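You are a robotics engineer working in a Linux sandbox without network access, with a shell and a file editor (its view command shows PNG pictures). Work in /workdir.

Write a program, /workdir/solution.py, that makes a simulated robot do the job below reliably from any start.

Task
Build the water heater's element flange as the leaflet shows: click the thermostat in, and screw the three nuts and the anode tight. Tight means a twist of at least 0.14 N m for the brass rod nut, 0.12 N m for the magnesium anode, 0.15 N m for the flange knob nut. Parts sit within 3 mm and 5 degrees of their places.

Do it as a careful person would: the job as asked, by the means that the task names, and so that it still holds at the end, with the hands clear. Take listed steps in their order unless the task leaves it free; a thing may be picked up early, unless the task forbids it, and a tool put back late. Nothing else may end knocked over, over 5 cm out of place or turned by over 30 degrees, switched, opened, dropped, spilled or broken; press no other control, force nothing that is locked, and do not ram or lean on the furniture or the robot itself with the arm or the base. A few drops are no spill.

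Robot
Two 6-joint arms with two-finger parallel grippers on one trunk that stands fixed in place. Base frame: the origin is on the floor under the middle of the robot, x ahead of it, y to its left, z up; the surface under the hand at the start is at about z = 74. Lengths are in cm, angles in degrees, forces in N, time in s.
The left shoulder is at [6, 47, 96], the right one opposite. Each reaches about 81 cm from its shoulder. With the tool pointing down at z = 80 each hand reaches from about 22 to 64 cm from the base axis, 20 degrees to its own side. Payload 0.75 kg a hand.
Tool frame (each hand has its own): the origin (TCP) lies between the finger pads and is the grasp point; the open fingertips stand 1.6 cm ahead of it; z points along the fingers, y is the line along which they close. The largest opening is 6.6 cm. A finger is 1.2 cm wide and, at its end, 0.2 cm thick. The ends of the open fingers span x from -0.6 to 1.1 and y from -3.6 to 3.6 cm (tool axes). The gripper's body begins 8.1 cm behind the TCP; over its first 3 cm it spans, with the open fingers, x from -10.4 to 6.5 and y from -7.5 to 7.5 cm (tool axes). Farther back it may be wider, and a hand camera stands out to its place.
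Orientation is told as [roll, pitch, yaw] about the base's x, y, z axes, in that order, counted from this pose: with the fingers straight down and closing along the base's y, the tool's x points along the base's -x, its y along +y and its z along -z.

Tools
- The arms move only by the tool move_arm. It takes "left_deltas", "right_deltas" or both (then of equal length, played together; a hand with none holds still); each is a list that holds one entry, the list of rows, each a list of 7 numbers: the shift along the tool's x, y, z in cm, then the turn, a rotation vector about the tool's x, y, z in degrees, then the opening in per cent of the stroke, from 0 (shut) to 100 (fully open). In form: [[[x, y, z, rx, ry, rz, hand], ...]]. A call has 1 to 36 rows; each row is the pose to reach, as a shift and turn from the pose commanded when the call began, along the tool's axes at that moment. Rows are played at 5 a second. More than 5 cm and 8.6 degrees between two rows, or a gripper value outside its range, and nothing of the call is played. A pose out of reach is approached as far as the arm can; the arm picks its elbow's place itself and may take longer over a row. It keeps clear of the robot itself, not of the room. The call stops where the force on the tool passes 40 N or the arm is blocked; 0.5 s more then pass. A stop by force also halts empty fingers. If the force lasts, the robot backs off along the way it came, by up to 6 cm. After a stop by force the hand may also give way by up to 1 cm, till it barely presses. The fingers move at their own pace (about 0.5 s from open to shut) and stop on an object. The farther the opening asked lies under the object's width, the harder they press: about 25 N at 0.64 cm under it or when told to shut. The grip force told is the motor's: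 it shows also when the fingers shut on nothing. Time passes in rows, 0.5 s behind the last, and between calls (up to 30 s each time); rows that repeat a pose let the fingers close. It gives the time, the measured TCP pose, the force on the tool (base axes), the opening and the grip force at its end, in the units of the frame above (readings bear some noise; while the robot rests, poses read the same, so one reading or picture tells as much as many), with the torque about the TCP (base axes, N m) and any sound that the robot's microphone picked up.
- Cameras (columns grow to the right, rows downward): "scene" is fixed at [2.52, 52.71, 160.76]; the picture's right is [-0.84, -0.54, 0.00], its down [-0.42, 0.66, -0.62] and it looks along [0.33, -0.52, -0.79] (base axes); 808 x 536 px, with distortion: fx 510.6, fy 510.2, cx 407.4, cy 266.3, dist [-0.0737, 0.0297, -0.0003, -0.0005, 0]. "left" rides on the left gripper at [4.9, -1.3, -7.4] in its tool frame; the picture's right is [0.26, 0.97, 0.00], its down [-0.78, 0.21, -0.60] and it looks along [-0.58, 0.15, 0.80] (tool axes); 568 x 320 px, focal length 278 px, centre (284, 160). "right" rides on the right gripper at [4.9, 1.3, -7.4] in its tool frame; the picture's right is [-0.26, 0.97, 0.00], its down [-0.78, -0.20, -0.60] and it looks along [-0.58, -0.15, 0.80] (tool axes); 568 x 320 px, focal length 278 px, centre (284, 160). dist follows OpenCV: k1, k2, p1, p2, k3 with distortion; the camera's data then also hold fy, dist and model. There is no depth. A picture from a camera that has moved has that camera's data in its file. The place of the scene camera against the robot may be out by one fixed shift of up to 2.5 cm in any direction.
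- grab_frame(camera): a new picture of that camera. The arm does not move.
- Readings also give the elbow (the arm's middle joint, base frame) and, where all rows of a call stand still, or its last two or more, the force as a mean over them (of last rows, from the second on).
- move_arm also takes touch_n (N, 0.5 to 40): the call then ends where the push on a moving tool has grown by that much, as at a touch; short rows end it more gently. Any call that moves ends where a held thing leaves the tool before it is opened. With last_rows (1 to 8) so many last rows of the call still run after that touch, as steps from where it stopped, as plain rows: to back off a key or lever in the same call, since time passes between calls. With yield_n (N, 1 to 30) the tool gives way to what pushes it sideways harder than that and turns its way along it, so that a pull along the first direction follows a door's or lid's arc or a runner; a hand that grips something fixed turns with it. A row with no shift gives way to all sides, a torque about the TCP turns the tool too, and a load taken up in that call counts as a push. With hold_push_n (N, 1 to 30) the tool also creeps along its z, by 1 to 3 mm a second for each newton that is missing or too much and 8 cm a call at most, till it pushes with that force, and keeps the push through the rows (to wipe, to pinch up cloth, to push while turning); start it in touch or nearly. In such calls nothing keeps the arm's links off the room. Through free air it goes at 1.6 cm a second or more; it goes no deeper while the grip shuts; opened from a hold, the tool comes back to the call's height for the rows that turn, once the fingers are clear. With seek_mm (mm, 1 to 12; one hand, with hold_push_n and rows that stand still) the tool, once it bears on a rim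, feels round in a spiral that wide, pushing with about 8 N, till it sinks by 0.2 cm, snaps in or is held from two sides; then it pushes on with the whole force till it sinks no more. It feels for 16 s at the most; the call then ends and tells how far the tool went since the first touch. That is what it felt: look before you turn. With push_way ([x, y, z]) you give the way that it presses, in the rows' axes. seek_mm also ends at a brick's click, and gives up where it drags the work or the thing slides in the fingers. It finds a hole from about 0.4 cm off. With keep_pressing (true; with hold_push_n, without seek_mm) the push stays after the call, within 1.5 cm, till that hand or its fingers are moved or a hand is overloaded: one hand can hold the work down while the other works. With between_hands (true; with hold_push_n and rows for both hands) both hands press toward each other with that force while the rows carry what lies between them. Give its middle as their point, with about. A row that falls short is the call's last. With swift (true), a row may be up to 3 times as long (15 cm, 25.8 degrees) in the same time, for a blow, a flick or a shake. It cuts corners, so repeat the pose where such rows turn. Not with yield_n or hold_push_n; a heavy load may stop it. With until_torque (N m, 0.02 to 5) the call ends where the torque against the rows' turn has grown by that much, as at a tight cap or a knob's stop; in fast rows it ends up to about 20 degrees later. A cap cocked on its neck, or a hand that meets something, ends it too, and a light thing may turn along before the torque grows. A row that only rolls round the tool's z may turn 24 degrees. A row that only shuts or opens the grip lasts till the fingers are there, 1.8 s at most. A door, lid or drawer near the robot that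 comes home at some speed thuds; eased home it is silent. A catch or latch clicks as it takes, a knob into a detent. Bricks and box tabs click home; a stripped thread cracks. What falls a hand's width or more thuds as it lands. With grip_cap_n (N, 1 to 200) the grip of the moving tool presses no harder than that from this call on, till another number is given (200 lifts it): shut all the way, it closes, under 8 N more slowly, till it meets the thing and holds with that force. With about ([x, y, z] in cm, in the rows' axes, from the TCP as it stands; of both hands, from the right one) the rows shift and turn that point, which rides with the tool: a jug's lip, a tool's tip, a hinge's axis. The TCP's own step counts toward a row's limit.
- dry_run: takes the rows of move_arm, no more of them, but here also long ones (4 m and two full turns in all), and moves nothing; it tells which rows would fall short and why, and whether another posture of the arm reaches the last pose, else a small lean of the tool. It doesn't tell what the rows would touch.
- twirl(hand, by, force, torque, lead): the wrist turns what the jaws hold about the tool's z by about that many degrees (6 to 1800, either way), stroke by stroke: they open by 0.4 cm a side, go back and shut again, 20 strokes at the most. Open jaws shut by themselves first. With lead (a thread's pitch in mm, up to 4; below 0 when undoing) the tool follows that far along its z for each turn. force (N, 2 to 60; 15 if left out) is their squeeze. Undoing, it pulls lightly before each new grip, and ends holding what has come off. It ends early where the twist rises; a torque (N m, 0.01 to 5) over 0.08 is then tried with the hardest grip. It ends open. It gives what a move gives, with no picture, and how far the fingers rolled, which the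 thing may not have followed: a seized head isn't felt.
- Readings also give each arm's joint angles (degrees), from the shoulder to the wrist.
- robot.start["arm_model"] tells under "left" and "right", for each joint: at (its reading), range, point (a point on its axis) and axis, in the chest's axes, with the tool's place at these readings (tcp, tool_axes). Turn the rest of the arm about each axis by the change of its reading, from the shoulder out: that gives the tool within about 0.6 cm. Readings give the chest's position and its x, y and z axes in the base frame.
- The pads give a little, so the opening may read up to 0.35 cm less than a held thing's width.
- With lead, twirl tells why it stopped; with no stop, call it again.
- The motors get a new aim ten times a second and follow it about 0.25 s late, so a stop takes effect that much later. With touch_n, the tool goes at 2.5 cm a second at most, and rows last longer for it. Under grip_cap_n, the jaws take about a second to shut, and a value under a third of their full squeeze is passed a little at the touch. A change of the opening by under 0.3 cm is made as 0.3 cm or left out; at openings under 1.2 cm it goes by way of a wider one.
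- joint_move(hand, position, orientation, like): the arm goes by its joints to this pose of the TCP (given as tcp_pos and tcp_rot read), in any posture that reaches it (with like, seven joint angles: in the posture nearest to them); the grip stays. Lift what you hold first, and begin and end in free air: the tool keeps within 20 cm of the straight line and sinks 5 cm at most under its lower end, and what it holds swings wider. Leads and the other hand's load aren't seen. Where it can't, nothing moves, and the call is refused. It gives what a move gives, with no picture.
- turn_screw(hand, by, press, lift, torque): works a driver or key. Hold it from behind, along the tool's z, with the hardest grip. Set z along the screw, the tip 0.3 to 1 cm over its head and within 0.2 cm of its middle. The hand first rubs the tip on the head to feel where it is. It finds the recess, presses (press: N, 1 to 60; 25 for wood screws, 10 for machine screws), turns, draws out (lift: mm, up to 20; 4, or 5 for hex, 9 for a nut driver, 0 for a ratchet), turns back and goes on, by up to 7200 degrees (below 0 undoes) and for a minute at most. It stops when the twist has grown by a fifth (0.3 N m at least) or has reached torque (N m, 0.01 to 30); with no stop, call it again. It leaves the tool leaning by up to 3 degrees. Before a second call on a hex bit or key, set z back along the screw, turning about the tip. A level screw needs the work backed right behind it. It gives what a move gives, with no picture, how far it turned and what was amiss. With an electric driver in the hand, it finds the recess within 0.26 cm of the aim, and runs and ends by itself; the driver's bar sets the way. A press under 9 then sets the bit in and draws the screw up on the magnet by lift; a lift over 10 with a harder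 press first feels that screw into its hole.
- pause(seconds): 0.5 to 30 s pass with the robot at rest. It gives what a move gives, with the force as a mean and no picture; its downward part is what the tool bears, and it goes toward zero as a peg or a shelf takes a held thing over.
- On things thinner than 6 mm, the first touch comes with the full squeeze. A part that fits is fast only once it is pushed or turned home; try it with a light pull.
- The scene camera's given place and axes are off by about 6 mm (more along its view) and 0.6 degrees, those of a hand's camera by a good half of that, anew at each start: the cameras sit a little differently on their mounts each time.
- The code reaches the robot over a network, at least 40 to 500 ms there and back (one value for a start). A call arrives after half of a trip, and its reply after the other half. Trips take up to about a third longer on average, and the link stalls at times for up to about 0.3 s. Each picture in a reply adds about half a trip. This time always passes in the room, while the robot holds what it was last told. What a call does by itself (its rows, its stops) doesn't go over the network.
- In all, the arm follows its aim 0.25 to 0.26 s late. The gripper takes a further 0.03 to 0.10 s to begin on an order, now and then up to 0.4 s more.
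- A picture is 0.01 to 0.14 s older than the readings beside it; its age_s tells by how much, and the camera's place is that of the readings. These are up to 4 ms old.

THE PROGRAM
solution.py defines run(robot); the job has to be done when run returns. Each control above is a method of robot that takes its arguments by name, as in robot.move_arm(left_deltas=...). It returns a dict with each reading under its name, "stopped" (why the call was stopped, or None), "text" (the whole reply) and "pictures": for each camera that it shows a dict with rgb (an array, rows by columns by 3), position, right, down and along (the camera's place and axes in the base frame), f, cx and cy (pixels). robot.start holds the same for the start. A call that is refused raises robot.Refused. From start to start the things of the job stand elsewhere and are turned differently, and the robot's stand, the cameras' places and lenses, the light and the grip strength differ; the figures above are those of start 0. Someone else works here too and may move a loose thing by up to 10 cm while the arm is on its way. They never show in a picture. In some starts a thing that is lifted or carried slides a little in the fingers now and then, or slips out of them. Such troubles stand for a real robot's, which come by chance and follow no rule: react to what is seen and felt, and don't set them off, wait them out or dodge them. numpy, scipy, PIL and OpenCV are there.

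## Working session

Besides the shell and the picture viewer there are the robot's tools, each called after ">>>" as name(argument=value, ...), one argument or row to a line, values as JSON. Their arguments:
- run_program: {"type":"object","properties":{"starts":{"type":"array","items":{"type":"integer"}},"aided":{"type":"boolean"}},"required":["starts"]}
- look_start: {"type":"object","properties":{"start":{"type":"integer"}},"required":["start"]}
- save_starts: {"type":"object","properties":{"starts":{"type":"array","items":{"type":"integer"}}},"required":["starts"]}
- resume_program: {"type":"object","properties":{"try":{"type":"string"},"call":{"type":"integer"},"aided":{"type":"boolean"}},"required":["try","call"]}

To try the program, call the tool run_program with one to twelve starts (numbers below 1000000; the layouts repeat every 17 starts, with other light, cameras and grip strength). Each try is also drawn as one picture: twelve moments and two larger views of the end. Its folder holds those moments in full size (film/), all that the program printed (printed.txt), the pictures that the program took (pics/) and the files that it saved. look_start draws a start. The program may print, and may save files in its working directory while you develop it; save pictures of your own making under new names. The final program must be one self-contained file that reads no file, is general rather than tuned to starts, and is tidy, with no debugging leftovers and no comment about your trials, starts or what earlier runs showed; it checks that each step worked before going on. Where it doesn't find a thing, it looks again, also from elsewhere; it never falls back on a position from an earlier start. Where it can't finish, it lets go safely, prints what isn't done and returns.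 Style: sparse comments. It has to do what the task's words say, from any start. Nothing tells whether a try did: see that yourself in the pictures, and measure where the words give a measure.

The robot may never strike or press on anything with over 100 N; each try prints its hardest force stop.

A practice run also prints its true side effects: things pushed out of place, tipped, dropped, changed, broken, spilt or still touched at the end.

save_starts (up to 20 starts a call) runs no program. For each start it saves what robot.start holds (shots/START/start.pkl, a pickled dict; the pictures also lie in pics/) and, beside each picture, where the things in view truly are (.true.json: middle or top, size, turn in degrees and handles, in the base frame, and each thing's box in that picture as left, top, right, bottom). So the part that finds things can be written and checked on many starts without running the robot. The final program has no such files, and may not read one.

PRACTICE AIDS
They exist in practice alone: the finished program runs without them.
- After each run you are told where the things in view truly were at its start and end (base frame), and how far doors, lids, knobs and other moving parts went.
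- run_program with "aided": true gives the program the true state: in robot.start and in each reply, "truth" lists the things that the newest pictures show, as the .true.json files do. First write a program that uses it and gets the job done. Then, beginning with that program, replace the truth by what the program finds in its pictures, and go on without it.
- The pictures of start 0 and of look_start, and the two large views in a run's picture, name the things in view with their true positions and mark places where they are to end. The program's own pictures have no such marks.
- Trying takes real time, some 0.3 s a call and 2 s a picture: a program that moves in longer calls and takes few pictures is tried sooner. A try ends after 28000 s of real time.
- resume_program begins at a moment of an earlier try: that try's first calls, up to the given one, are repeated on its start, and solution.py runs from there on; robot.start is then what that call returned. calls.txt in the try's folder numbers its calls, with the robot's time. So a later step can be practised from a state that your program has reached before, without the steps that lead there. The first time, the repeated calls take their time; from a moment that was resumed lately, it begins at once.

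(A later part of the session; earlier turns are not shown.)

```bash
cd /workdir; cat src/45_find.py src/50_grasp.py
```

```text
# ---------------------------------------------------------------- finding the parts

# For each kind: its colour, the height and radii of the disc or ring in which that shows, its least contrast,
# and how far from that spot the part may be.
LOOKS = {"flange": ("blue", 0.3, 0, 8.1, 0.45, 1.5), "thermostat": ("red", 1.5, 0, 1.2, 0.3, 0.9),
         "gasket": ("dark", 0.8, 4.7, 5.6, 0.4, 1.0), "block": ("light", 2.5, 0.5, 2.0, 0.85, 0.9),
         "knob": ("red", 1.3, 0, 1.25, 0.33, 0.8), "nut": ("brass", 0.8, 0, 1.2, 0.33, 0.8),
         "anode": ("wood", 1.6, 0, 2.2, 0.3, 2.5)}
HOLDERS = {"anode": "cup", "thermostat": "tray"}
MESH = 0.4
GRID = np.stack(np.meshgrid(np.arange(-32, 28, MESH), np.arange(-60, 60, MESH), [0.0]), -1)[:, :, 0]
# Views for the right hand, mirrored for the left: the point to look at, heading, tilt and distance.
CARRIER_VIEWS = (((0, 0, 3), 45, 0, 40), ((0, 0, 8), 90, 5, 36), ((-6, 0, 0), 130, -10, 38), ((0, 0, 8), 60, 15, 30),
                 ((0, 0, 5), 5, 20, 30), ((0, 0, 8), 25, 40, 24), ((0, 0, 3), 20, 20, 21))
LOOKOUTS = (((-15, -22, 0), 100, -15, 40), ((0, -26, 0), 20, -12, 40), ((-18, -5, 0), 80, -20, 36), ((10, -12, 0), 45, -5, 36),
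            ((-10, -42, 0), 30, -25, 38), ((12, -38, 0), 10, -15, 36))


def ramp(values, zero, one):
    return np.clip((values - zero) / (one - zero), 0, 1)


def ground_at(points):
    return np.where((np.abs(points[..., :2] - BOARD[:2]) < BOARD[2:4]).all(-1), 0.0, TABLE)


def colours(view, seen):
    """How well each pixel has each of the parts' colours, judged against the board's."""
    logs = np.log(cv2.GaussianBlur(view.rgb.astype(np.float32), (0, 0), 0.6) + 8)
    board = view.sample(view.project(GRID), logs)[seen & (ground_at(GRID) == 0)]
    r, light, b = np.moveaxis(logs - np.median(board, 0), -1, 0)
    red, blue = r - light, b - light
    return {"red": ramp(red, 0.28, 0.45) * ramp(blue, -0.45, -0.3), "brass": ramp(blue, -0.3, -0.45) * ramp(red, 0.55, 0.4),
            "blue": ramp(blue - red, 0.35, 0.5), "dark": ramp(light, -0.45, -0.7) * ramp(red, 0.3, 0.15),
            "wood": ramp(red - blue, 0.1, 0.22) * ramp(light, -0.05, -0.3) * ramp(red - blue, 0.75, 0.55),
            "table": ramp(red - blue, 0.1, 0.22), "light": np.clip(light, -0.3, 0.6) * 3 + np.clip(blue - red, -0.3, 0.2) * 2}


def contrast(view, colour, level, seen, inside, around):
    """For each place on the grid, how much more of the colour there is inside a stencil than around it."""
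    plan = view.sample(view.project(GRID + (ground_at(GRID) + level)[..., None] * UP), colour) * seen
    means, covers = [], []
    for stencil in (inside, around):
        weights = (stencil / stencil.sum()).astype(np.float32)
        covers.append(cv2.filter2D(seen.astype(np.float32), -1, weights))
        means.append(cv2.filter2D(plan, -1, weights) / np.maximum(covers[-1], 0.3))
    return (means[0] - means[1]) * (np.minimum(*covers) > 0.5)


def stencil_grid(reach):
    steps = np.arange(-int(reach / MESH), int(reach / MESH) + 1) * MESH
    return np.meshgrid(steps, steps)


def spots(view, colour, seen, level, r0, r1, least):
    """Places where a disc or ring of the colour stands out, the plainest first."""
    r = np.hypot(*stencil_grid(r1 + 1.7))
    score = contrast(view, colour, level, seen, (r >= r0) & (r <= r1), (r < r0 - 0.5) | (np.abs(r - r1 - 1.1) < 0.6))
    score = cv2.GaussianBlur(score.astype(np.float32), (0, 0), 0.5)
    peaks = (score > least) & (score == cv2.dilate(score, np.ones((int(2 * r1 / MESH) | 1,) * 2)))
    return GRID[peaks][np.argsort(-score[peaks])][:10]


def resting(part, place, R):
    """The pose in which the part rests on the board or the table with its middle over a place."""
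    pose = Pose(place - R @ [0, 0, part.height / 2], R)
    skin = pose(part.skin)
    return pose.shifted((ground_at(skin) - skin[:, 2]).max() * UP)


def attitudes(part, place):
    """Poses in which the part may be found: upright, leaning off the board's edge, or fallen over."""
    yaws = {"flange": range(0, 360, 15), "thermostat": part.pose.yaw + np.arange(-75, 91, 15)}.get(part.kind, [0])
    turns, beyond = [rot_z(yaw) for yaw in yaws], np.abs(place[:2] - BOARD[:2]) - BOARD[2:4]
    if part.kind in ("block", "gasket") and abs(beyond.max()) < part.radius:
        outward = np.sign(place - [*BOARD[:2], 0]) * np.eye(3)[beyond.argmax()]
        turns += [turn(np.cross(UP, outward) * lean) for lean in vec(0.6, 1, 1.4) * np.degrees(-0.8 * TABLE / part.radius)]
    if part.kind in ("block", "knob", "nut"):
        turns += [rot_z(yaw) @ rot_y(90) for yaw in range(0, 180 if part.kind == "block" else 360, 15)]
        turns += [rot_y(180)] * (part.kind != "block")
    return [resting(part, place, R) for R in turns]


def locate(cell, part, views, poses, spread):
    """Puts the part at the best of these poses, each shifted by up to spread; gives the share of its edges found."""
    view, things, eye, starts, ends = views[0], cell.with_riders(part), views[0].node.pose.p, [], []
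    for pose in poses:
        part.put(pose)
        edges, middle = Edges(view, things, cell.besides(things), 5.0), part.middle
        distance = np.linalg.norm(middle - eye)
        shift, _, score = edges.best_shift(max(3, spread * view.focal[0] / distance))
        ray = view.ray(view.project(middle) + shift)
        distance = (middle - eye)[2] / ray[2] if ray[2] < -0.45 else distance
        starts.append((score + 0.1 * (pose.lean < 2), pose.shifted(eye + distance * ray - middle)))
    for _, pose in sorted(starts, key=lambda start: -start[0])[:6]:
        part.put(pose)
        sigma = [0.3, 0.3, 0.25, 4, 4, 1] if 2 < pose.lean < 60 else [0.3, 0.3, 0.12, 0.5, 0.5, 7]
        hits, share = cell.fit(part, views, sigma, (5, 3, 2, 2))
        ends.append((share * hits / (hits + 4), part.pose))
    share, pose = max(ends, key=lambda end: end[0] + 0.04 * (end[1].lean < 2))
    part.put(pose)
    return share


def open_ground(cell, view):
    screens = view.screens + [cell.platform] + [part for part in cell.parts if part.seated]
    seen = view.sees((GRID + UP).reshape(-1, 3), screens).reshape(GRID.shape[:2])
    seen &= unit(view.node.pose.p - GRID)[..., 2] > 0.42
    return seen if (seen & (ground_at(GRID) == 0)).sum() > 150 else None


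def in_view(cell, view, part, border=4):
    screens = view.screens + [cell.platform] + cell.besides(cell.with_riders(part))
    return view.sees(part.pose(part.skin), screens, border).mean()


def bound_leaflet(cell, view, table):
    """Narrows the span in which the leaflet may stand, as far as bare table shows beside it."""
    for y in (*range(-32, -12), *range(13, 33)):
        points = vec(*itertools.product((20.5, 24), (y - 1, y, y + 1), [2]))
        if view.sees(points, view.screens + cell.parts).all() and view.sample(view.project(points), table).min() > 0.5:
            low, high = cell.leaflet_span
            cell.leaflet_span = [max(low, y - 1), high] if y < 0 else [low, min(high, y + 1)]
    cell.furnish()


def take_stock(cell, view):
    """Enters the loose parts that a view shows, in place of what was noted there before; gives those parts."""
    seen, shown = open_ground(cell, view), []
    if seen is None:
        return shown
    maps, rank, eye = colours(view, seen), list(LOOKS).index, view.node.pose.p
    bound_leaflet(cell, view, maps["table"])
    for kind, (colour, *disc, spread) in LOOKS.items():
        for place in spots(view, maps[colour], seen, *disc):
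            part, before = Part(kind, Pose(place)), cell.parts
            twins = [other for other in cell.loose(kind) if np.linalg.norm((other.middle - place)[:2]) < part.radius + spread]
            rivals = twins + [other for other in before if other.kind not in HOLDERS.values() and part.clashes(other)]
            if any(other in shown or other not in cell.loose() or rank(other.kind) < rank(kind) for other in rivals):
                continue
            cell.parts = cell.besides([thing for other in rivals for thing in cell.with_riders(other)]) + [part]
            if kind in HOLDERS and not any(other.kind == HOLDERS[kind] for other in cell.parts):
                cell.parts.append(Part(HOLDERS[kind], Pose(), part))
            part.put(twins[0].pose if twins else part.pose)
            part.trust = locate(cell, part, [view], attitudes(part, place) + [twin.pose for twin in twins], spread)
            part.distance, whole = np.linalg.norm(part.middle - eye), in_view(cell, view, part)
            if part.trust < {"anode": 0.62, "flange": 0.55, "thermostat": 0.53}.get(kind, 0.47) or whole < (0.35 if twins else 0.6):
                cell.parts = before
            elif twins and np.linalg.norm(twins[0].middle - part.middle) < 1.5 and (whole < 0.6 or twins[0].distance < part.distance - 8):
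                cell.parts = before
                shown.append(twins[0])
            else:
                shown.append(part)
    for part in cell.loose():
        pose, near = part.pose, np.linalg.norm(part.middle - eye) < min(45, eye[2] / 0.45)
        if part not in shown and near and in_view(cell, view, part, 25) > 0.9:
            if locate(cell, part, [view], [pose], 1.5) < 0.35:
                cell.parts = cell.besides(cell.with_riders(part))
            part.put(pose)
    return shown


def find_carrier(cell, view):
    """The carrier's pose as a view shows it, or None."""
    cell.parts, best = [], (0, None)
    seen, (x, y) = open_ground(cell, view), stencil_grid(13)
    if seen is not None:
        maps, r = colours(view, seen), np.hypot(x - ROD[0], y - ROD[1])
        pedestal = np.clip(contrast(view, maps["light"], PEDESTAL_TOP, seen, r < 2.2, np.abs(r - 4) < 0.6), 0, 1)
        for yaw in range(-20, 21, 5):
            u, v, _ = np.moveaxis(np.stack([x, y, 0 * x], -1) @ rot_z(yaw), -1, 0)
            beyond = np.maximum(np.abs(u) - 6, np.abs(v) - 9)
            score = pedestal * contrast(view, maps["dark"], 0.6, seen, (beyond < 0) & (r > 3), np.abs(beyond - 1.2) < 0.8)
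            if score.max() > best[0]:
                best = (score.max(), Pose(GRID.reshape(-1, 3)[score.argmax()], rot_z(yaw)))
    carrier = Part("carrier", Pose())
    found = best[0] > 0.2 and locate(cell, carrier, [view], [best[1]], 1.0) > 0.45
    cell.parts = [cell.carrier]
    return Pose(carrier.pose.p * [1, 1, 0], rot_z(carrier.pose.yaw)) if found else None


def tour(cell, views):
    """Takes each hand's camera to those of the views that it can reach."""
    for arm in cell.arms:
        for point, heading, tilt, distance in views:
            q = arm.solve(cell.view_pose(arm, vec(1, arm.sign, 1) * point, arm.sign * heading, tilt, distance))
            if arm.slack(q) > 3 and cell.gaps(arm, [q]).min() > 2:
                cell.travel(arm, q, grip=FULL_OPENING)
                yield cell.snap(arm)
        cell.travel(arm, REST)


def overview(cell):
    for arm in cell.arms:
        cell.travel(arm, REST)
    picture = cell.robot.grab_frame(camera="scene")["pictures"]["scene"]
    view = View(picture, Node(cell.origin.inv @ camera_pose(picture)))
    view.screens = [cell.hand_node(arm) for arm in cell.arms]
    return view


def check_camera(cell, arm):
    """Fits the hand's camera to the fingers, against one background after another."""
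    pictures = [cell.robot.start["pictures"][arm.side]]
    for swing in (0, 15, -15, 30, 7):
        cell.travel(arm, REST + [swing, 0, 0, 0, 0, 0], grip=FULL_OPENING)
        pictures.append(cell.robot.grab_frame(camera=arm.side)["pictures"][arm.side])
        if fit_mount(arm, pictures[-2:]):
            return
    shift = 18 * cell.arms.index(arm) + np.arange(12, 15)
    cell.doubt[shift, shift] = vec(0.3, 0.3, 0.6) ** 2


def survey(cell):
    """Finds the carrier, sets the arms' models right on it and notes where the parts are."""
    for arm in cell.arms:
        arm.glide(arm.tool.shifted(UP * max(0.1, 30 - arm.tool.p[2])))
        check_camera(cell, arm)
    cell.calibrate(cell.errors)
    for view in itertools.chain([overview(cell)], tour(cell, [((x, -4, 0), 45, -10, 46) for x in (0, -8)])):
        pose = find_carrier(cell, view)
        if pose:
            break
    else:
        raise Trouble("the carrier was not found")
    view.node.local = pose.inv @ view.node.pose
    cell.set_origin(cell.origin @ pose)
    if not view.arm:
        take_stock(cell, view)
    locks = []
    for view in tour(cell, CARRIER_VIEWS):
        if cell.learn_from(view, 12 if view.arm in locks else 60):
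            locks.append(view.arm)
            take_stock(cell, view)
    if min(map(locks.count, cell.arms)) < 2:
        raise Trouble("the hand cameras do not make out the carrier")


def search(cell, kind):
    """Looks for a part from above, then from one lookout after another."""
    take_stock(cell, overview(cell))
    views = tour(cell, LOOKOUTS)
    while not cell.loose(kind):
        view = next(views, None)
        if view is None:
            raise Trouble(f"no {kind} was found")
        cell.learn_from(view)
        take_stock(cell, view)


def inspect(cell, kind, goal):
    """Looks closely at the loose part of a kind that lies best, and again from aside if it does not plainly stand."""
    poses, missed = [], []
    for aside in (0, 45, -45, 0, 25, -25, 0):
        if not cell.loose(kind):
            search(cell, kind)
        part = min(cell.loose(kind), key=lambda p: np.linalg.norm(p.middle - goal.p) + 40 * cell.mishaps_near(p))
        arm, place = cell.arms[int(part.middle[1] < 0)], part.middle
        heading, distance = bearing(place - arm.stand.p) + aside, 16 + 1.6 * max(part.radius, part.height / 2)
        cell.travel(arm, cell.find_view(arm, part, part.pose, place, heading, -8, distance), grip=FULL_OPENING)
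        part.distance = np.inf
        view = cell.look(arm)
        found = [p for p in take_stock(cell, view) if p.kind == kind and np.linalg.norm(p.middle - place) < 3]
        raw(cell, view, kind, found)
        if not found:
            if part in missed:
                cell.parts = cell.besides(cell.with_riders(part))
            missed.append(part)
            continue
        pose, axis = found[0].pose, 0 if kind == "flange" else 2
        if kind != "flange" and pose.lean < 3 or any(pose.R[:, axis] @ other.R[:, axis] > 0.98 for other in poses):
            return found[0]
        poses.append(pose)
    raise Trouble(f"no {kind} was made out")


# ---------------------------------------------------------------- choosing grips

PAD = vec(0.3, 0, 1.0)  # the spot of the finger that is set on a part
HEADINGS = range(-180, 180, 10)
# For each kind: its width, the heights to hold it at and the tilts of the tool, the best first.
HOLDS = {"thermostat": (2.6, [1.8], (36, 30, 43, 50, 56)), "block": (4.6, [1.35, 2.0], (42, 35, 48, 53, 26, 15, 5)),
         "nut": (2.45, [1.15], (40, 32, 48, 55, 22, 10)), "knob": (2.55, [1.7, 2.2], (42, 34, 50, 57, 24, 10)),
         "flange": (5.3, [12.4], (82, 75, 90, 68, 60, 50, 35, 20, 5)), "gasket": (0.95, [1.35], (42, 48, 53, 35, 25)),
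         "anode": (2.1, [17.2], (40, 48, 32, 56, 24))}
KEYED = ("thermostat", "flange")
ROLLERS = {"block": 1.3, "knob": 1.3, "nut": 0.85}  # what may lie on its side, with the middle of its rim


class Grip:
    """A way to hold a part: the tool's pose in the part's frame, and the part's width there."""

    def __init__(self, heading, tilt, spot, width, cost):
        R = tool_turn(heading, tilt)
        self.pose = Pose(spot - R @ PAD, R)
        self.heading, self.tilt, self.width, self.cost = heading, tilt, width, cost
        self.opening = min(FULL_OPENING, width + (1.1 if width < 1.5 else 1.5))

    def holds(self, arm):
        return abs(arm.opening + 0.1 - self.width) < 0.45


@functools.lru_cache
def grips(kind):
    """Families of grips that differ in their heading alone."""
    width, heights, tilts = HOLDS[kind]
    axis, asides = ROD if kind == "flange" else vec(0, 0), (5.12, -5.12) if kind == "gasket" else (0,)
    headings, widths = ((0, 90, 180, -90), (2.6, 2, 2.6, 2)) if kind == "thermostat" else (HEADINGS, [width] * 36)
    holds = [(height, tilt, 0.06 * i + 0.03 * j) for i, height in enumerate(heights) for j, tilt in enumerate(tilts)]
    if kind in ROLLERS:
        holds += [(ROLLERS[kind], tilt, 0.25) for tilt in (70, 90, 110, 135)]
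    skew = 0.12 * np.abs(np.sin(np.radians(headings))) * (kind == "flange")
    families = [[Grip(h, tilt, rot_z(h) @ [0, aside, height] + [*axis, 0], w, cost + extra) for h, w, extra in zip(headings, widths, skew)]
                for height, tilt, cost in holds for aside in asides]
    if kind == "flange":
        flange, hand = Part(kind, Pose()), hand_balls(FULL_OPENING, 1)
        families = [[grip for grip in family if min(flange.gap(moved(hand, tool)).min() for tool in (grip.pose, backed(grip.pose))) > 0.45]
                    for family in families]
    return [family for family in families if family]


def backed(tool):
    return tool.shifted(0.8 * UP - 3.5 * tool.R[:, 2])


def roominess(cell, arm, part, poses, opening):
    """About 1 where the hand has room and reach to spare at all the poses, below 0 where it has none."""
    path = np.array([arm.solve(pose) for pose in poses])
    slack = arm.slack(path)
    if slack < 0 or np.abs(np.diff(path, axis=0)).max(initial=0) > 60:
        return -1.0
    gaps = cell.gaps(arm, path, opening, [part], loaded=False)
    hand = hand_balls(opening, arm.sign)
    wanted = np.full(gaps.shape[1], 1.5)
    wanted[:len(hand)] = np.clip(0.15 + 0.11 * (np.linalg.norm(hand[:, :3] - [0, 0, 1.7], axis=1) - opening / 2), 0.25, 1.2)
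    # Under a load, the friction of a nearly straight arm reads as a force that stops it.
    bent = (path[:, 2].min() - 50) / 30 if part.kind == "flange" else 1.0
    return min((gaps / wanted).min() * 1.3 - 0.3, 0.4 + slack / 30, bent, 1.0) - np.abs(path[0, 3::2]).sum() / 1500


class Access:
    """How well each grip serves to lift a part by rise from a pose, or to lower it there."""

    def __init__(self, cell, part, pose, rise=None):
        self.cell, self.part, self.pose, self.known = cell, part, pose, {}
        self.rise = rise or (6.5 if part.kind == "anode" else 3.0)

    def rate(self, arm, grip):
        tool = self.pose @ grip.pose
        poses = [backed(tool), tool, tool.shifted(self.rise / 2 * UP), tool.shifted(self.rise * UP)]
        # The anode's pose tells by its yaw from where to hold it, so that the other hand's camera can see it.
        askew = abs(grip.heading) / 150 * (self.part.kind == "anode")
        return roominess(self.cell, arm, self.part, poses, grip.opening) - grip.cost - askew

    def ratings(self, arm, family):
        if (arm, family[0]) not in self.known:
            self.known[arm, family[0]] = vec(*[self.rate(arm, grip) for grip in family])
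        return self.known[arm, family[0]]


def carrying(arm, grip, start, end):
    """Above 1 where the shoulder lifts the flange with ease, and it stays about upright on its way."""
    a, b = (arm.solve(access.pose.shifted(access.rise * UP) @ grip.pose) for access in (start, end))
    weight, lever = arm.weight(a)
    lean = max((arm.tool_at(q) @ grip.pose.inv).lean for q in np.linspace(a, b, 7))
    return min((SHOULDER_TORQUE - weight[1] - FLANGE_WEIGHT * lever[1]) / 0.8, 1.3 - lean / 20)


class Plan:
    """The best arm and grip to carry a part from one pose to another."""

    def __init__(self, start, end, least=0.0):
        self.score, self.part, self.start, self.arm, self.entry = least, start.part, start, None, 0.0
        for arm, family in itertools.product(start.cell.arms, grips(self.part.kind)):
            if 1 - family[0].cost <= self.score or any(access.ratings(arm, family).max() <= self.score
                                                       for access in sorted((start, end), key=lambda a: -len(a.known))):
                continue
            takes, puts = start.ratings(arm, family), end.ratings(arm, family)
            if self.part.kind == "flange":
                takes = vec(*[min(take, carrying(arm, grip, start, end)) if min(take, put) > self.score else -1
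                              for grip, take, put in zip(family, takes, puts)])
            i = j = np.minimum(takes, puts).argmax()
            if self.part.kind not in KEYED:
                i, j = takes.argmax(), puts.argmax()
            if min(takes[i], puts[j]) > self.score:
                self.score, self.arm, self.grip = min(takes[i], puts[j]), arm, family[i]
                self.goal = end.pose @ Pose(R=rot_z(family[j].heading - family[i].heading))


def free_places(cell, part, goal):
    """Places on the board with room round them, those that lie best between the part and its goal first."""
    others, places, chosen = cell.besides([part]), [], []
    for x, y in itertools.product(np.arange(-18 + part.radius, 13 - part.radius, 2), np.arange(-36, 37, 2)):
        balls = part.balls(Pose([x, y, 0]))
        room = min(other.gap(balls).min() for other in others)
        if room > 1.5 and not any(Part(part.kind, Pose([x, y, 0])).clashes(other) for other in others):
            detour = np.hypot(x - part.middle[0], y - part.middle[1]) + 1.5 * np.hypot(x - goal.p[0], y - goal.p[1])
            places.append((detour + x - 4 * min(room, 5), x, y))
    for _, x, y in sorted(places):
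        if all(np.hypot(x - u, y - v) > 5 for u, v, _ in chosen):
            chosen.append(vec(x, y, 0))
    return chosen[:12]


def stopover(cell, start, end, least):
    """A move to a place on the board from which the part has a better way to its goal, or None."""
    part, best = start.part, None
    turns = [rot_z(yaw) for yaw in range(0, 360, 30)]
    if part.kind not in KEYED:
        turns = turns[:1] + [R @ rot_y(90) for R in turns if part.pose.lean > 60]
    for place in free_places(cell, part, end.pose):
        for R in turns:
            middle = Access(cell, part, resting(part, place, R))
            first = Plan(start, middle, least)
            second = first.arm and Plan(middle, end, least)
            if second and second.arm:
                best, least = first, min(first.score, second.score)
        if least > 0.55:
            break
    return best
```

```bash
cd /workdir; sed -n 1,330p src/60_steps.py
```

```text
# ---------------------------------------------------------------- handling parts

def at_height(pose, z):
    return pose.shifted((z - pose.p[2]) * UP)


def track(cell, part, views):
    """Follows the held part, which may have slid in the fingers; gives the share of its edges found."""
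    start, tool, ends = part.pose, part.parent.tool, []
    sway, near = {"flange": 3, "gasket": 3, "anode": 1}.get(part.kind, 0.3), [start]
    if part.kind == "flange":
        near += [start @ Pose().turned(yaw * UP, np.r_[ROD, 0]) for yaw in (-12, -6, 6, 12)]
    if part.kind == "anode":
        near += [start @ Pose(z * UP) for z in (-0.4, -0.2, 0.2, 0.4)]
    slid = [start.turned(tool.R[:, 1] * angle, tool(PAD)).shifted(tool.R @ [x, 0, z])
            for angle in (0, 10, -10) for x, z in ((0, 0), (0.6, 0), (-0.6, 0), (0, 0.6), (0, -0.6))]
    for poses, tilt, handicap in ((near, sway, 0), (slid, 5, 0.08)):
        if not ends or max(end[0] for end in ends) < 0.6:
            for pose in poses:
                part.put(pose, part.parent)
                ends.append((cell.fit(part, views, [0.2, 0.2, 0.25, tilt, tilt, 2.5])[1] - handicap, part.pose))
    share, pose = max(ends, key=lambda end: end[0])
    part.put(pose, part.parent)
    return share


def recheck(cell, plan, tag="check"):
    share = track(cell, plan.part, [cell.look(arm) for arm in cell.arms])
    note(tag, share, plan.part, plan.goal.step_to(plan.part.pose))
    if share < 0.3 or not plan.grip.holds(plan.arm):
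        raise Trouble(f"the {plan.part.kind} does not sit right in the fingers")


def sight(cell, part, arm):
    """A last look at a loose part before the hand goes to it."""
    noted = part.pose
    share = locate(cell, part, [cell.look(arm)], [noted], 0.8)
    note("pre", share, part)
    if share < 0.35:
        part.put(noted)
        raise Trouble(f"the {part.kind} is not where it was")


def pick(cell, plan):
    """Takes a part from where it lies, or out of the other hand."""
    arm, part, grip, giver = plan.arm, plan.part, plan.grip, plan.part.parent
    note("plan", part.kind, round(plan.score, 2), plan.arm.side, plan.grip.heading, plan.grip.tilt, plan.goal.yaw + plan.grip.heading, plan.goal.p)
    if arm.held:
        raise Trouble(f"the {arm.side} hand is not free")
    cell.mishaps.append(part.middle)
    cell.travel(arm, arm.solve(backed(part.pose @ grip.pose)), grip=grip.opening)
    if giver:
        recheck(cell, giver.plan)
    else:
        sight(cell, part, arm)
        if np.linalg.norm(part.pose.p - plan.start.pose.p) < 1.5:
            plan.start.pose = part.pose
    pose = part.pose @ grip.pose
    arm.glide(pose.shifted(0.9 * UP), pace=1.2)
    arm.come_down(pose)
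    arm.squeeze(0)
    note("shut", arm.opening, pose.step_to(arm.tool))
    if not grip.holds(arm):
        arm.squeeze(grip.opening)
        raise Trouble(f"the grip missed the {part.kind}")
    for holder in cell.with_riders(part)[1:]:
        seat(holder, holder.pose)
    part.put(part.pose.shifted(pose.R[:, 1] * (pose.R[:, 1] @ (arm.tool.p - pose.p))), arm)
    arm.held, arm.plan, arm.load = part, plan, FLANGE_WEIGHT * (part.kind == "flange")
    if giver:
        giver.held = None
        withdraw(giver, giver.plan.grip.opening)
    else:
        arm.glide(arm.tool.shifted(plan.start.rise * UP), pace=0.8, free=False)
    if arm.load:
        axis, pivot = arm.tool.R[:, 1], arm.tool(PAD)
        hang = part.pose(FLANGE_BALANCE) - pivot
        part.put(part.pose.turned(axis * np.degrees(np.arctan2(np.cross(UP, hang) @ axis, -hang[2])), pivot), arm)
    note("held", track(cell, part, [cell.look(arm)]), part)
    cell.mishaps.pop()


def let_go(cell, arm, pose):
    """Notes that the held part has come to rest at a pose, in its holder if that is there."""
    part, arm.held, arm.load = arm.held, None, 0.0
    part.put(pose)
    part.distance = np.inf
    for holder in cell.parts:
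        if holder.kind == HOLDERS.get(part.kind) and np.linalg.norm(holder.pose.p - pose.p) < 1.5:
            holder.put(holder.pose, part)
            holder.seated = False


def withdraw(arm, opening):
    arm.relax()
    arm.squeeze(opening)
    arm.glide(backed(arm.tool), pace=0.8, free=False)


def release(cell, plan, pose):
    let_go(cell, plan.arm, pose)
    persist(cell, lambda: withdraw(plan.arm, plan.grip.opening), 2)


def set_down(cell, plan, goal):
    arm, part = plan.arm, plan.part
    if part.kind == "anode":
        plan.goal = goal
        thread_on(cell, plan, CUP_TOP - 1, 0.3, below=-3, distance=32, sway=0.4)
        lower(plan, 0)
    else:
        cell.travel(arm, arm.solve(goal.shifted(plan.start.rise * UP) @ plan.grip.pose))
        note("carried", track(cell, part, [cell.look(arm)]), part)
        arm.glide(goal.shifted(0.9 * UP) @ part.local.inv, pace=1.2)
        arm.come_down(goal.shifted(-0.15 * UP) @ part.local.inv)
    release(cell, plan, goal)


def reach_behind_anode(cell, kind, goal, entry):
    """Has the left hand hold the anode while a part that it is in the way of is moved into the open."""
    left, right = cell.arms
    meeting = Pose(cell.origin.inv([32, 0, BOARD_HEIGHT + 8]), rot_z(50))

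    def pass_on(cell, plan):
        if plan.arm is right:
            cell.travel(right, right.solve(plan.goal @ plan.grip.pose))
            aside = copy.copy(plan)
            aside.arm, aside.grip = left, Grip(plan.grip.heading - 90, 65, 9.5 * UP, plan.grip.width, 0)
            pick(cell, aside)
        cell.travel(left, REST)

    def move_part():
        if not right.held:
            part = inspect(cell, kind, goal)
            move = stopover(cell, Access(cell, part, part.pose), Access(cell, part, goal, entry + 3.2 - goal.p[2]), 0.1)
            if not move:
                raise Trouble(f"no grip for the {kind}")
            pick(cell, move)
        set_down(cell, right.plan, right.plan.goal)

    def put_back(cell, plan):
        if plan.arm is left:
            cell.travel(left, left.solve(taking.goal @ plan.grip.pose))
            pick(cell, taking)
        set_down(cell, right.plan, right.plan.start.pose)

    install(cell, "anode", meeting, meeting.p[2], pass_on)
    taking = right.plan
    try:
        persist(cell, move_part, 4)
    finally:
        install(cell, "anode", meeting, CUP_TOP, put_back)


def fetch(cell, kind, goal, entry):
    """Takes a part in a grip that serves at its goal, setting it down on the way if none does."""
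    for stopovers in range(4):
        part = inspect(cell, kind, goal)
        note("seen", part.trust, part, part.pose.p)
        start, end = Access(cell, part, part.pose), Access(cell, part, goal, entry + 3.2 - goal.p[2])
        plan = Plan(start, end, 0.1)
        if plan.score < 0.4 and stopovers < 2 and kind != "anode":
            move = stopover(cell, start, end, plan.score + 0.15 * bool(plan.arm))
            if move:
                pick(cell, move)
                set_down(cell, move, move.goal)
                continue
            if not plan.arm and any(np.linalg.norm(anode.pose.p - part.middle) < 10 for anode in cell.loose("anode")):
                reach_behind_anode(cell, kind, goal, entry)
                continue
        if not plan.arm:
            cell.mishaps.append(part.middle)
            break
        plan.entry = entry
        pick(cell, plan)
        return plan
    raise Trouble(f"no grip for the {kind}")


def watch(cell, arm, path, part, pose, below, distance):
    """Takes an arm to the start of a path, and the other hand's camera to see the part from the side."""
    watcher = cell.other(arm)
    cell.make_way(arm, path)
    cell.travel(arm, path[0])
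    heading = bearing(arm.tool.R[:, 2]) + watcher.sign * 90
    cell.travel(watcher, cell.find_view(watcher, part, pose, pose.p - below * UP, heading, 25, distance, path), grip=FULL_OPENING)


def bring_over(cell, plan, above, below, distance):
    path = [plan.arm.solve(pose @ plan.grip.pose) for pose in (above.shifted(2.5 * UP), plan.goal, plan.goal.toward(above, 0.5))]
    watch(cell, plan.arm, path, plan.part, above, below, distance)


def line_up(cell, plan, above, tolerance=0.1, sway=1.0):
    """Brings the held part to a pose, as both cameras see it."""
    arm, part = plan.arm, plan.part
    mouth = np.r_[ROD, 0] * bool(arm.load)
    recheck(cell, plan, "over")
    for attempt in range(4):
        # The flange swings about the line between the pads, which no turn of the hand can mend.
        swing = arm.tool.R[:, 1] * (above.step_to(part.pose)[3:] @ arm.tool.R[:, 1]) * bool(arm.load)
        arm.settle(above.turned(swing, above(mouth)) @ part.local.inv, 0.7 * tolerance, part.local(mouth), sway)
        recheck(cell, plan, "align")
        miss, skew = (part.pose(mouth) - above(mouth))[:2], above.step_to(part.pose)[3:] - swing
        if np.linalg.norm(miss) < tolerance * (1 + attempt / 2) and np.abs(skew).max() < 1.5:
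            break


def let_down(plan, z, aside=(0, 0, 0)):
    """Sinks the held part to a height by a pure shift; gives how far above it the part stays."""
    way = (z - plan.part.pose.p[2]) * UP + aside
    plan.arm.slide(*np.linspace(0 * way, way, int(abs(way[2]) / 0.35) + 2)[1:])
    return plan.part.pose.p[2] - z


def thread_on(cell, plan, entry, depth, below=-0.8, distance=15, sway=1.0):
    """Lowers the part onto the rod, stud or hole that it meets at the height entry."""
    arm, part, above = plan.arm, plan.part, at_height(plan.goal, entry + 0.7)
    bring_over(cell, plan, above, below, distance)
    for aside in ((0, 0), (0, 0), (0.13, 0), (-0.07, 0.12), (-0.07, -0.12), (0, 0)):
        line_up(cell, plan, above.shifted([*aside, 0]), sway=sway)
        let_down(plan, entry - 0.7)
        note("plain", plan.goal.step_to(part.pose), state(arm))
        if part.kind != "block":
            arm.bear_down(3)
        recheck(cell, plan)
        if part.pose.p[2] < entry - depth and np.linalg.norm((part.pose.p - plan.goal.p)[:2]) < 0.5:
            return
        arm.glide(above.shifted(UP) @ part.local.inv, pace=0.6, free=False)
    raise Trouble(f"the {part.kind} does not go on")


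def lower(plan, z, yaw=0.0, mend=0.0):
    """Runs the held part along its guide to a height, less a share of what the arm is off by; gives how far above it stays."""
    arm, part = plan.arm, plan.part
    goal, miss = plan.goal.turned(yaw * UP, np.r_[ROD, 0]), arm.tool_at(arm.aim).step_to(arm.tool)
    heights = np.linspace(part.pose.p[2], z, int(abs(part.pose.p[2] - z) / 0.7) + 2)[1:]
    arm.play([arm.solve((at_height(goal, h) @ part.local.inv).nudged(-mend * miss)) for h in heights], pace=1, free=False)
    note("lower", z, yaw, plan.goal.step_to(part.pose), (part.pose(np.r_[ROD, 11]) - np.r_[ROD, 0])[:2], state(arm))
    return part.pose.p[2] - z


def seat(part, pose):
    part.put(pose)
    part.seated = True


def confirm(cell, plan, goal):
    """Checks that the part has come to rest at its goal; one that has caught on the way is taken again."""
    part, watcher = plan.part, cell.other(plan.arm)
    for aside in (None, 30, -30):
        if aside:
            cell.travel(watcher, cell.find_view(watcher, part, goal, goal.p, watcher.sign * 50 + aside, 10, 28))
        views, ends = [cell.look(arm) for arm in cell.arms], []
        for rise in (0, 0.5, 1, 1.6):
            part.put(goal.shifted(rise * UP))
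            hits, share = cell.fit(part, views, [0.15, 0.15, 0.3, 1 + 3 * rise, 1 + 3 * rise, 2])
            ends.append((share * hits / (hits + 4) - 0.08 * bool(rise), part.pose))
        share, pose = max(ends, key=lambda end: end[0])
        part.put(pose)
        note("placed", share, part, goal.step_to(part.pose))
        if share > 0.42 and np.linalg.norm(pose.p - goal.p) < 0.4 and pose.lean < 3.5:
            return
    if share > 0.4:
        pick(cell, plan)
    raise Trouble(f"the {part.kind} is not in its place")


def click_thermostat(cell, plan):
    arm = plan.arm
    thread_on(cell, plan, SOCKET_TOP, 0.15)
    for force in (10, 15, 20, 25, 30):
        with contextlib.suppress(Trouble):
            arm.bear_down(force)
        note("click", force, plan.goal.step_to(plan.part.pose), state(arm))
        if cell.clicked:
            release(cell, plan, plan.goal)
            return seat(plan.part, plan.goal)
    raise Trouble("the thermostat did not click")


def stack_block(cell, plan):
    thread_on(cell, plan, ROD_TOP, 0.3)
    if lower(plan, plan.goal.p[2] - 0.3) > 0.5:
        plan.arm.bear_down(4)
    release(cell, plan, plan.goal)
    confirm(cell, plan, plan.goal)
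    seat(plan.part, plan.goal)


def fit_flange(cell, plan):
    arm, part, axis = plan.arm, plan.part, np.r_[ROD, 0]
    bring_over(cell, plan, at_height(plan.goal, 18.8), 2, 28)
    line_up(cell, plan, at_height(plan.goal, 18.8), 0.15)
    plumb = (axis - part.pose(axis + 13.6 * UP)) * [1, 1, 0]
    let_down(plan, 16.0)
    let_down(plan, 14.4, plumb)
    # It has to pass the top block, the thermostat's stem and the studs in turn.
    for z in (14.2, 11.7, 9.0, 6.2, 4.1):
        recheck(cell, plan, "stage")
        high = let_down(plan, z) if z < STUD_TOP else lower(plan, z, mend=0.8 * (z < 11))
        note("high", high, plan.goal.step_to(part.pose), (part.pose(np.r_[ROD, 11]) - np.r_[ROD, 0])[:2], state(arm))
        for yaw in (2.5, -2.5, 0, 5, -5, 0):
            if high < 0.75:
                break
            if not yaw:
                lower(plan, part.pose.p[2] + 1.5)
                recheck(cell, plan, "again")
            high = lower(plan, z, yaw)
        if high >= 0.75:
            raise Trouble("the flange does not go down")
    # It slides the last millimetres by itself; pressed home, it would lever the thermostat out by its stem.
    arm.squeeze(plan.grip.opening)
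    release(cell, plan, plan.goal)
    confirm(cell, plan, plan.goal)
    seat(part, Pose([*part.pose.p[:2], SHOULDER_TOP], rot_z(part.pose.yaw)))
    part.datum = True


def fit_gasket(cell, plan):
    arm, part = plan.arm, plan.part
    wide, goal = plan.goal.shifted([-0.34, -0.2, 0]), at_height(plan.goal, GASKET_SEAT)
    bring_over(cell, plan, at_height(wide, 20), 5, 28)
    line_up(cell, plan, at_height(wide, 20), 0.25)
    arm.glide(at_height(wide, 7) @ part.local.inv, pace=1.2, free=False)
    line_up(cell, plan, at_height(goal, 5.4), 0.1, 0.2)
    let_down(plan, 4.2)
    recheck(cell, plan)
```

```bash
cd /workdir; sed -n 331,600p src/60_steps.py
```

```text
    release(cell, plan, goal)
    confirm(cell, plan, goal)
    seat(part, goal)


# ---------------------------------------------------------------- turning parts on their threads

# For each kind: the heights where it meets its thread, is caught by it and is home, the pitch, and the force
# to rub it round with. The anode stands too tall for that.
THREADS = {"nut": (ROD_TOP, 17.17, 16.6, 0.1, 3.2), "knob": (5.3, 4.57, 3.81, 0.125, 3.0), "anode": (5.95, 5.53, 5.03, 0.125, 0)}
TIGHT, STOP_TORQUE = {"nut": 0.14, "knob": 0.15, "anode": 0.12}, 0.2  # N m


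class Strokes:
    """The arm and grips with the longest free swing round a part on its thread."""

    def __init__(self, cell, part):
        self.cell, self.part, self.axis, self.bias, best = cell, part, part.pose.p[:2], np.zeros(3), 0
        self.caught, self.home, self.pitch, self.force = THREADS[part.kind][1:]
        most = 8 if self.force else 11
        for arm, family in itertools.product(cell.arms, grips(part.kind)):
            run = []
            for grip in family if family[0].tilt < 60 else []:
                poses = [Pose([*self.axis, z]) @ grip.pose for z in (self.home, self.caught)]
                room = roominess(cell, arm, part, poses, grip.opening)
                run = (run + [room])[-most:] if room > 0.35 else []
                if len(run) > 2 and sum(run) - 8 * grip.cost > best:
                    best, self.arm, self.grip, self.swing = sum(run) - 8 * grip.cost, arm, grip, 10 * (len(run) - 1)
        if not best:
            raise Trouble(f"no room to turn the {part.kind}")
        self.at = self.swing / 2

    def pose(self, turned):
        return Pose(self.part.pose.p, rot_z(-turned)) @ self.grip.pose

    def path(self, start, end, step=7.5):
        angles = np.linspace(start, end, int(np.ceil(abs(end - start) / step)) + 1)
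        return [self.arm.solve(self.pose(a).shifted(self.bias)) for a in angles]

    def swing_to(self, turned):
        self.arm.play(self.path(self.at, turned), pace=3.6, grip=self.grip.opening)
        self.at = turned

    def begin(self):
        arm, part, pose = self.arm, self.part, self.pose(self.at)
        watch(self.cell, arm, [arm.solve(backed(pose))] + self.path(0, self.swing, 20), part, part.pose, part.pose.p[2] / 3, 24)
        arm.squeeze(self.grip.opening)
        self.measure()
        pose = self.pose(self.at)
        arm.glide(pose.shifted(0.6 * UP), pace=1.2)
        arm.glide(pose, pace=0.4)

    def measure(self):
        """Looks where the part stands now; the carrier may have crept."""
        cell, part, ends = self.cell, self.part, []
        cell.loosen(0.1)
        views = [cell.look(cell.other(self.arm)), cell.look(self.arm)]
        for axis, z in itertools.product((self.axis, part.pose.p[:2]), np.linspace(self.home, self.caught, 4)):
            part.put(Pose([*axis, z]))
            ends.append((cell.fit(part, views, [0.15, 0.15, 0.3, 0.3, 0.3, 0.1])[1], *part.pose.p))
        part.trust, *seen = max(ends)
        part.put(Pose(seen)); cell.fit(part, views, [0.01]*6, (2,))
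        note("turns", part.trust, part, part.pose.p, *[v.score[:2] for v in views], self.bias, cell.errors[36:])
        if part.trust < 0.3 or np.linalg.norm(seen[:2] - self.axis) > 0.8 or seen[2] > self.caught + 0.4:
            part.put(Pose([*self.axis, self.caught]))
            part.trust = 0.0
            raise Trouble(f"the {part.kind} does not show on its thread")
        part.put(Pose(seen))

    def turns_left(self):
        """Sets the hand right on the part, and tells from its height how many turns it has to go."""
        if self.at != self.swing / 2:
            self.swing_to(self.swing / 2)
        self.bias += 0.7 * (self.pose(self.at).p - self.arm.tool.p)
        self.measure()
        return (self.part.pose.p[2] - self.home) / self.pitch

    def rub(self, turns):
        """Spins the loose part by drawing each finger along it in turn."""
        arm = self.arm
        self.part.put(at_height(self.part.pose, max(self.home, self.part.pose.p[2] - turns * self.pitch / 2)))
        pose = self.pose(self.at).shifted(self.bias)
        ahead = unit(pose.R[:, 2] * [1, 1, 0])
        left = np.cross(UP, ahead)
        loop = [(-1, -1), (0, -1), (1, -1), (1, 0), (1, 1), (0, 1), (-1, 1), (-1, 0)]
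        path = [arm.strained(arm.solve(pose.shifted((1.2 * a + 0.35) * ahead + 0.25 * b * left)), self.force * b * left)
                for a, b in loop]
        arm.play(path * round(3.5 * turns) + [arm.solve(pose)], pace=1.5, grip=self.grip.width + 0.5, free=False)
        self.cell.loosen(0.2)

    def torque(self):
        """The twist about the part's axis as the motors tell it, the joints' friction included."""
        arm = self.arm
        force, moment = (vec(*arm.reply[arm.side + name]) for name in ("_ft_force", "_moment"))
        return (moment + np.cross(force, arm.tool.R @ PAD / 100))[2]

    def friction(self):
        """What a stroke reads with open fingers."""
        self.swing_to(0)
        self.swing_to(self.swing)
        note("idle", self.torque(), state(self.arm))
        return self.torque()

    def twist(self, angle, **limit):
        """One stroke with the hardest grip; gives the twist at its end, or None if the limit stopped it."""
        arm = self.arm
        self.swing_to(0)
        arm.squeeze(0)
        if not self.grip.holds(arm):
            raise Trouble(f"the grip missed the {self.part.kind}")
        try:
            arm.play(self.path(0, angle, 5), pace=4, free=False, **limit)
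        except Trouble:
            if "torque grew" not in str(arm.reply["stopped"]):
                raise
        stopped, torque, self.at = arm.reply["stopped"], self.torque(), wrap(self.grip.heading - bearing(arm.tool.R[:, 2]))
        note("twist", torque, self.at, self.pose(self.at).step_to(arm.tool)[:3], state(arm), bool(stopped))
        if stopped:
            arm.relax()
        arm.squeeze(self.grip.opening)
        return None if stopped else torque


def screw_home(cell, part):
    strokes = Strokes(cell, part)
    note("strokes", strokes.arm.side, strokes.grip.heading, strokes.swing, strokes.grip.tilt)
    strokes.begin()
    turns, idle = strokes.turns_left(), 0
    while strokes.force and turns > 0.6 and idle < 2:
        strokes.rub(min(turns + 0.3, 3))
        before, turns = turns, strokes.turns_left()
        idle += before - turns < 0.4
    # On a tight part the stroke stops at its limit, or the fingers slip at a twist well above that of a free stroke.
    free, signs = [strokes.friction()], 0
    for count in range(1, int((max(turns, 0) + 3) * 360 / strokes.swing)):
        torque = strokes.twist(strokes.swing, until_torque=STOP_TORQUE)
        if torque is None:
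            signs += 2
        elif torque > np.median(free) + TIGHT[part.kind] and turns < 2:
            signs += 1
        else:
            free.append(torque)
        if signs >= 3:
            break
        if count % 3 == 0:
            turns = strokes.turns_left()
    # A stop jerks the hand back, so the last stroke has no limit.
    strokes.twist(min(strokes.swing, 45))
    if strokes.turns_left() > 2 or not signs:
        raise Trouble(f"the {part.kind} does not get tight")
    strokes.arm.glide(backed(strokes.arm.tool), pace=0.8)


def start_thread(cell, plan):
    entry, caught = THREADS[plan.part.kind][:2]
    options = {"below": -4, "distance": 22, "sway": 0.4} if plan.part.kind == "anode" else {}
    thread_on(cell, plan, entry, entry - caught - 0.26, **options)
    release(cell, plan, plan.goal)
    seat(plan.part, Pose(plan.goal.p))


# ---------------------------------------------------------------- the job

def recover(cell, keep):
    """Gets both hands clear after a mishap; a part still held is kept, or put back where it came from."""
    for arm in cell.arms:
        plan, part = arm.plan, arm.held
        if part:
            arm.relax()
            if not plan.grip.holds(arm):
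                let_go(cell, arm, resting(part, part.middle, rot_z(part.pose.yaw)))
        if arm.held:
            clear = plan.entry + 1.5 if np.linalg.norm((part.pose.p - plan.goal.p)[:2]) < 3 else plan.start.rise
            arm.glide(arm.tool.shifted(max(0.1, clear - part.pose.p[2]) * UP), pace=0.8, free=False)
            if not keep and part.kind not in HOLDERS:
                set_down(cell, plan, plan.start.pose)
        elif cell.gaps(arm, [arm.q]).min() < 1.5:
            withdraw(arm, max(arm.grip, arm.opening + 1))


def persist(cell, action, attempts=6):
    for attempt in range(1, attempts + 1):
        try:
            return action()
        except Trouble as trouble:
            print(f"Attempt {attempt}: {trouble}")
            note("TROUBLE", str(trouble)); snapshot(cell)
            cell.loosen(0.6)
            for _ in range(3):
                try:
                    recover(cell, keep=attempt % 2)
                    break
                except Trouble as trouble:
                    print(f"While backing off: {trouble}")
    raise Trouble("too many mishaps")


def install(cell, kind, goal, entry, mount):
    """Fetches a part and mounts it at its goal, where it meets the work at the height entry."""
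    def attempt():
        plan = next((arm.plan for arm in cell.arms if arm.held and arm.held.kind == kind), None)
        if plan and not plan.entry:
            set_down(cell, plan, plan.goal)
        if not (plan and plan.entry):
            plan = fetch(cell, kind, goal, entry)
        plan.entry = entry
        mount(cell, plan)
        return plan.part

    return persist(cell, attempt)


def screw_on(cell, kind, axis):
    entry, caught = THREADS[kind][:2]
    for _ in range(2):
        part = install(cell, kind, Pose([*axis, caught], rot_z(90)), entry, start_thread)
        try:
            return persist(cell, lambda: screw_home(cell, part), 3)
        except Trouble:
            if part.trust:
                raise
            cell.parts.remove(part)
    raise Trouble(f"the {kind} does not stay on its thread")


def on_flange(cell, point):
    return next(part for part in cell.parts if part.kind == "flange" and part.seated).pose([*point, 0])[:2]


def leaflet(cell):
    """The steps of the job, each with what it is to bring about."""
    blocks = [Pose([*ROD, PEDESTAL_TOP + level * BLOCK_HEIGHT]) for level in range(5)]
    return [("finding the carrier", lambda: persist(cell, lambda: survey(cell), 2)),
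            ("thermostat", lambda: install(cell, "thermostat", Pose([*SOCKET, 1.0]), SOCKET_TOP, click_thermostat)),
            *[(f"block {n}", functools.partial(install, cell, "block", goal, ROD_TOP, stack_block)) for n, goal in enumerate(blocks, 1)],
            ("rod nut", lambda: screw_on(cell, "nut", ROD)),
            ("flange", lambda: install(cell, "flange", Pose([0, 0, SHOULDER_TOP]), 18.1, fit_flange)),
            ("gasket", lambda: install(cell, "gasket", Pose([*on_flange(cell, (0, 0)), 4.45]), 19.1, fit_gasket)),
            *[(f"knob nut {n}", functools.partial(screw_on, cell, "knob", stud)) for n, stud in enumerate(STUDS, 1)],
            ("anode", lambda: screw_on(cell, "anode", on_flange(cell, BOSS)))]


def stand_clear(cell, arm):
    if arm.held:
        set_down(cell, arm.plan, arm.plan.start.pose)
    cell.travel(arm, REST)


def run(robot):
    cell = Cell(robot)
    steps = leaflet(cell)
    try:
        while steps:
            steps[0][1]()
            steps.pop(0)
    except Trouble as trouble:
        print(f"Giving up: {trouble}")
    for arm in cell.arms:
        with contextlib.suppress(Trouble):
            persist(cell, lambda: stand_clear(cell, arm), 3)
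    missing = [name for name, _ in steps]
    if not cell.clicked and "thermostat" not in missing:
        missing.append("thermostat (it has popped out of its catch)")
    print("Not done: " + ", ".join(missing) if missing else "The element flange is built.")
```

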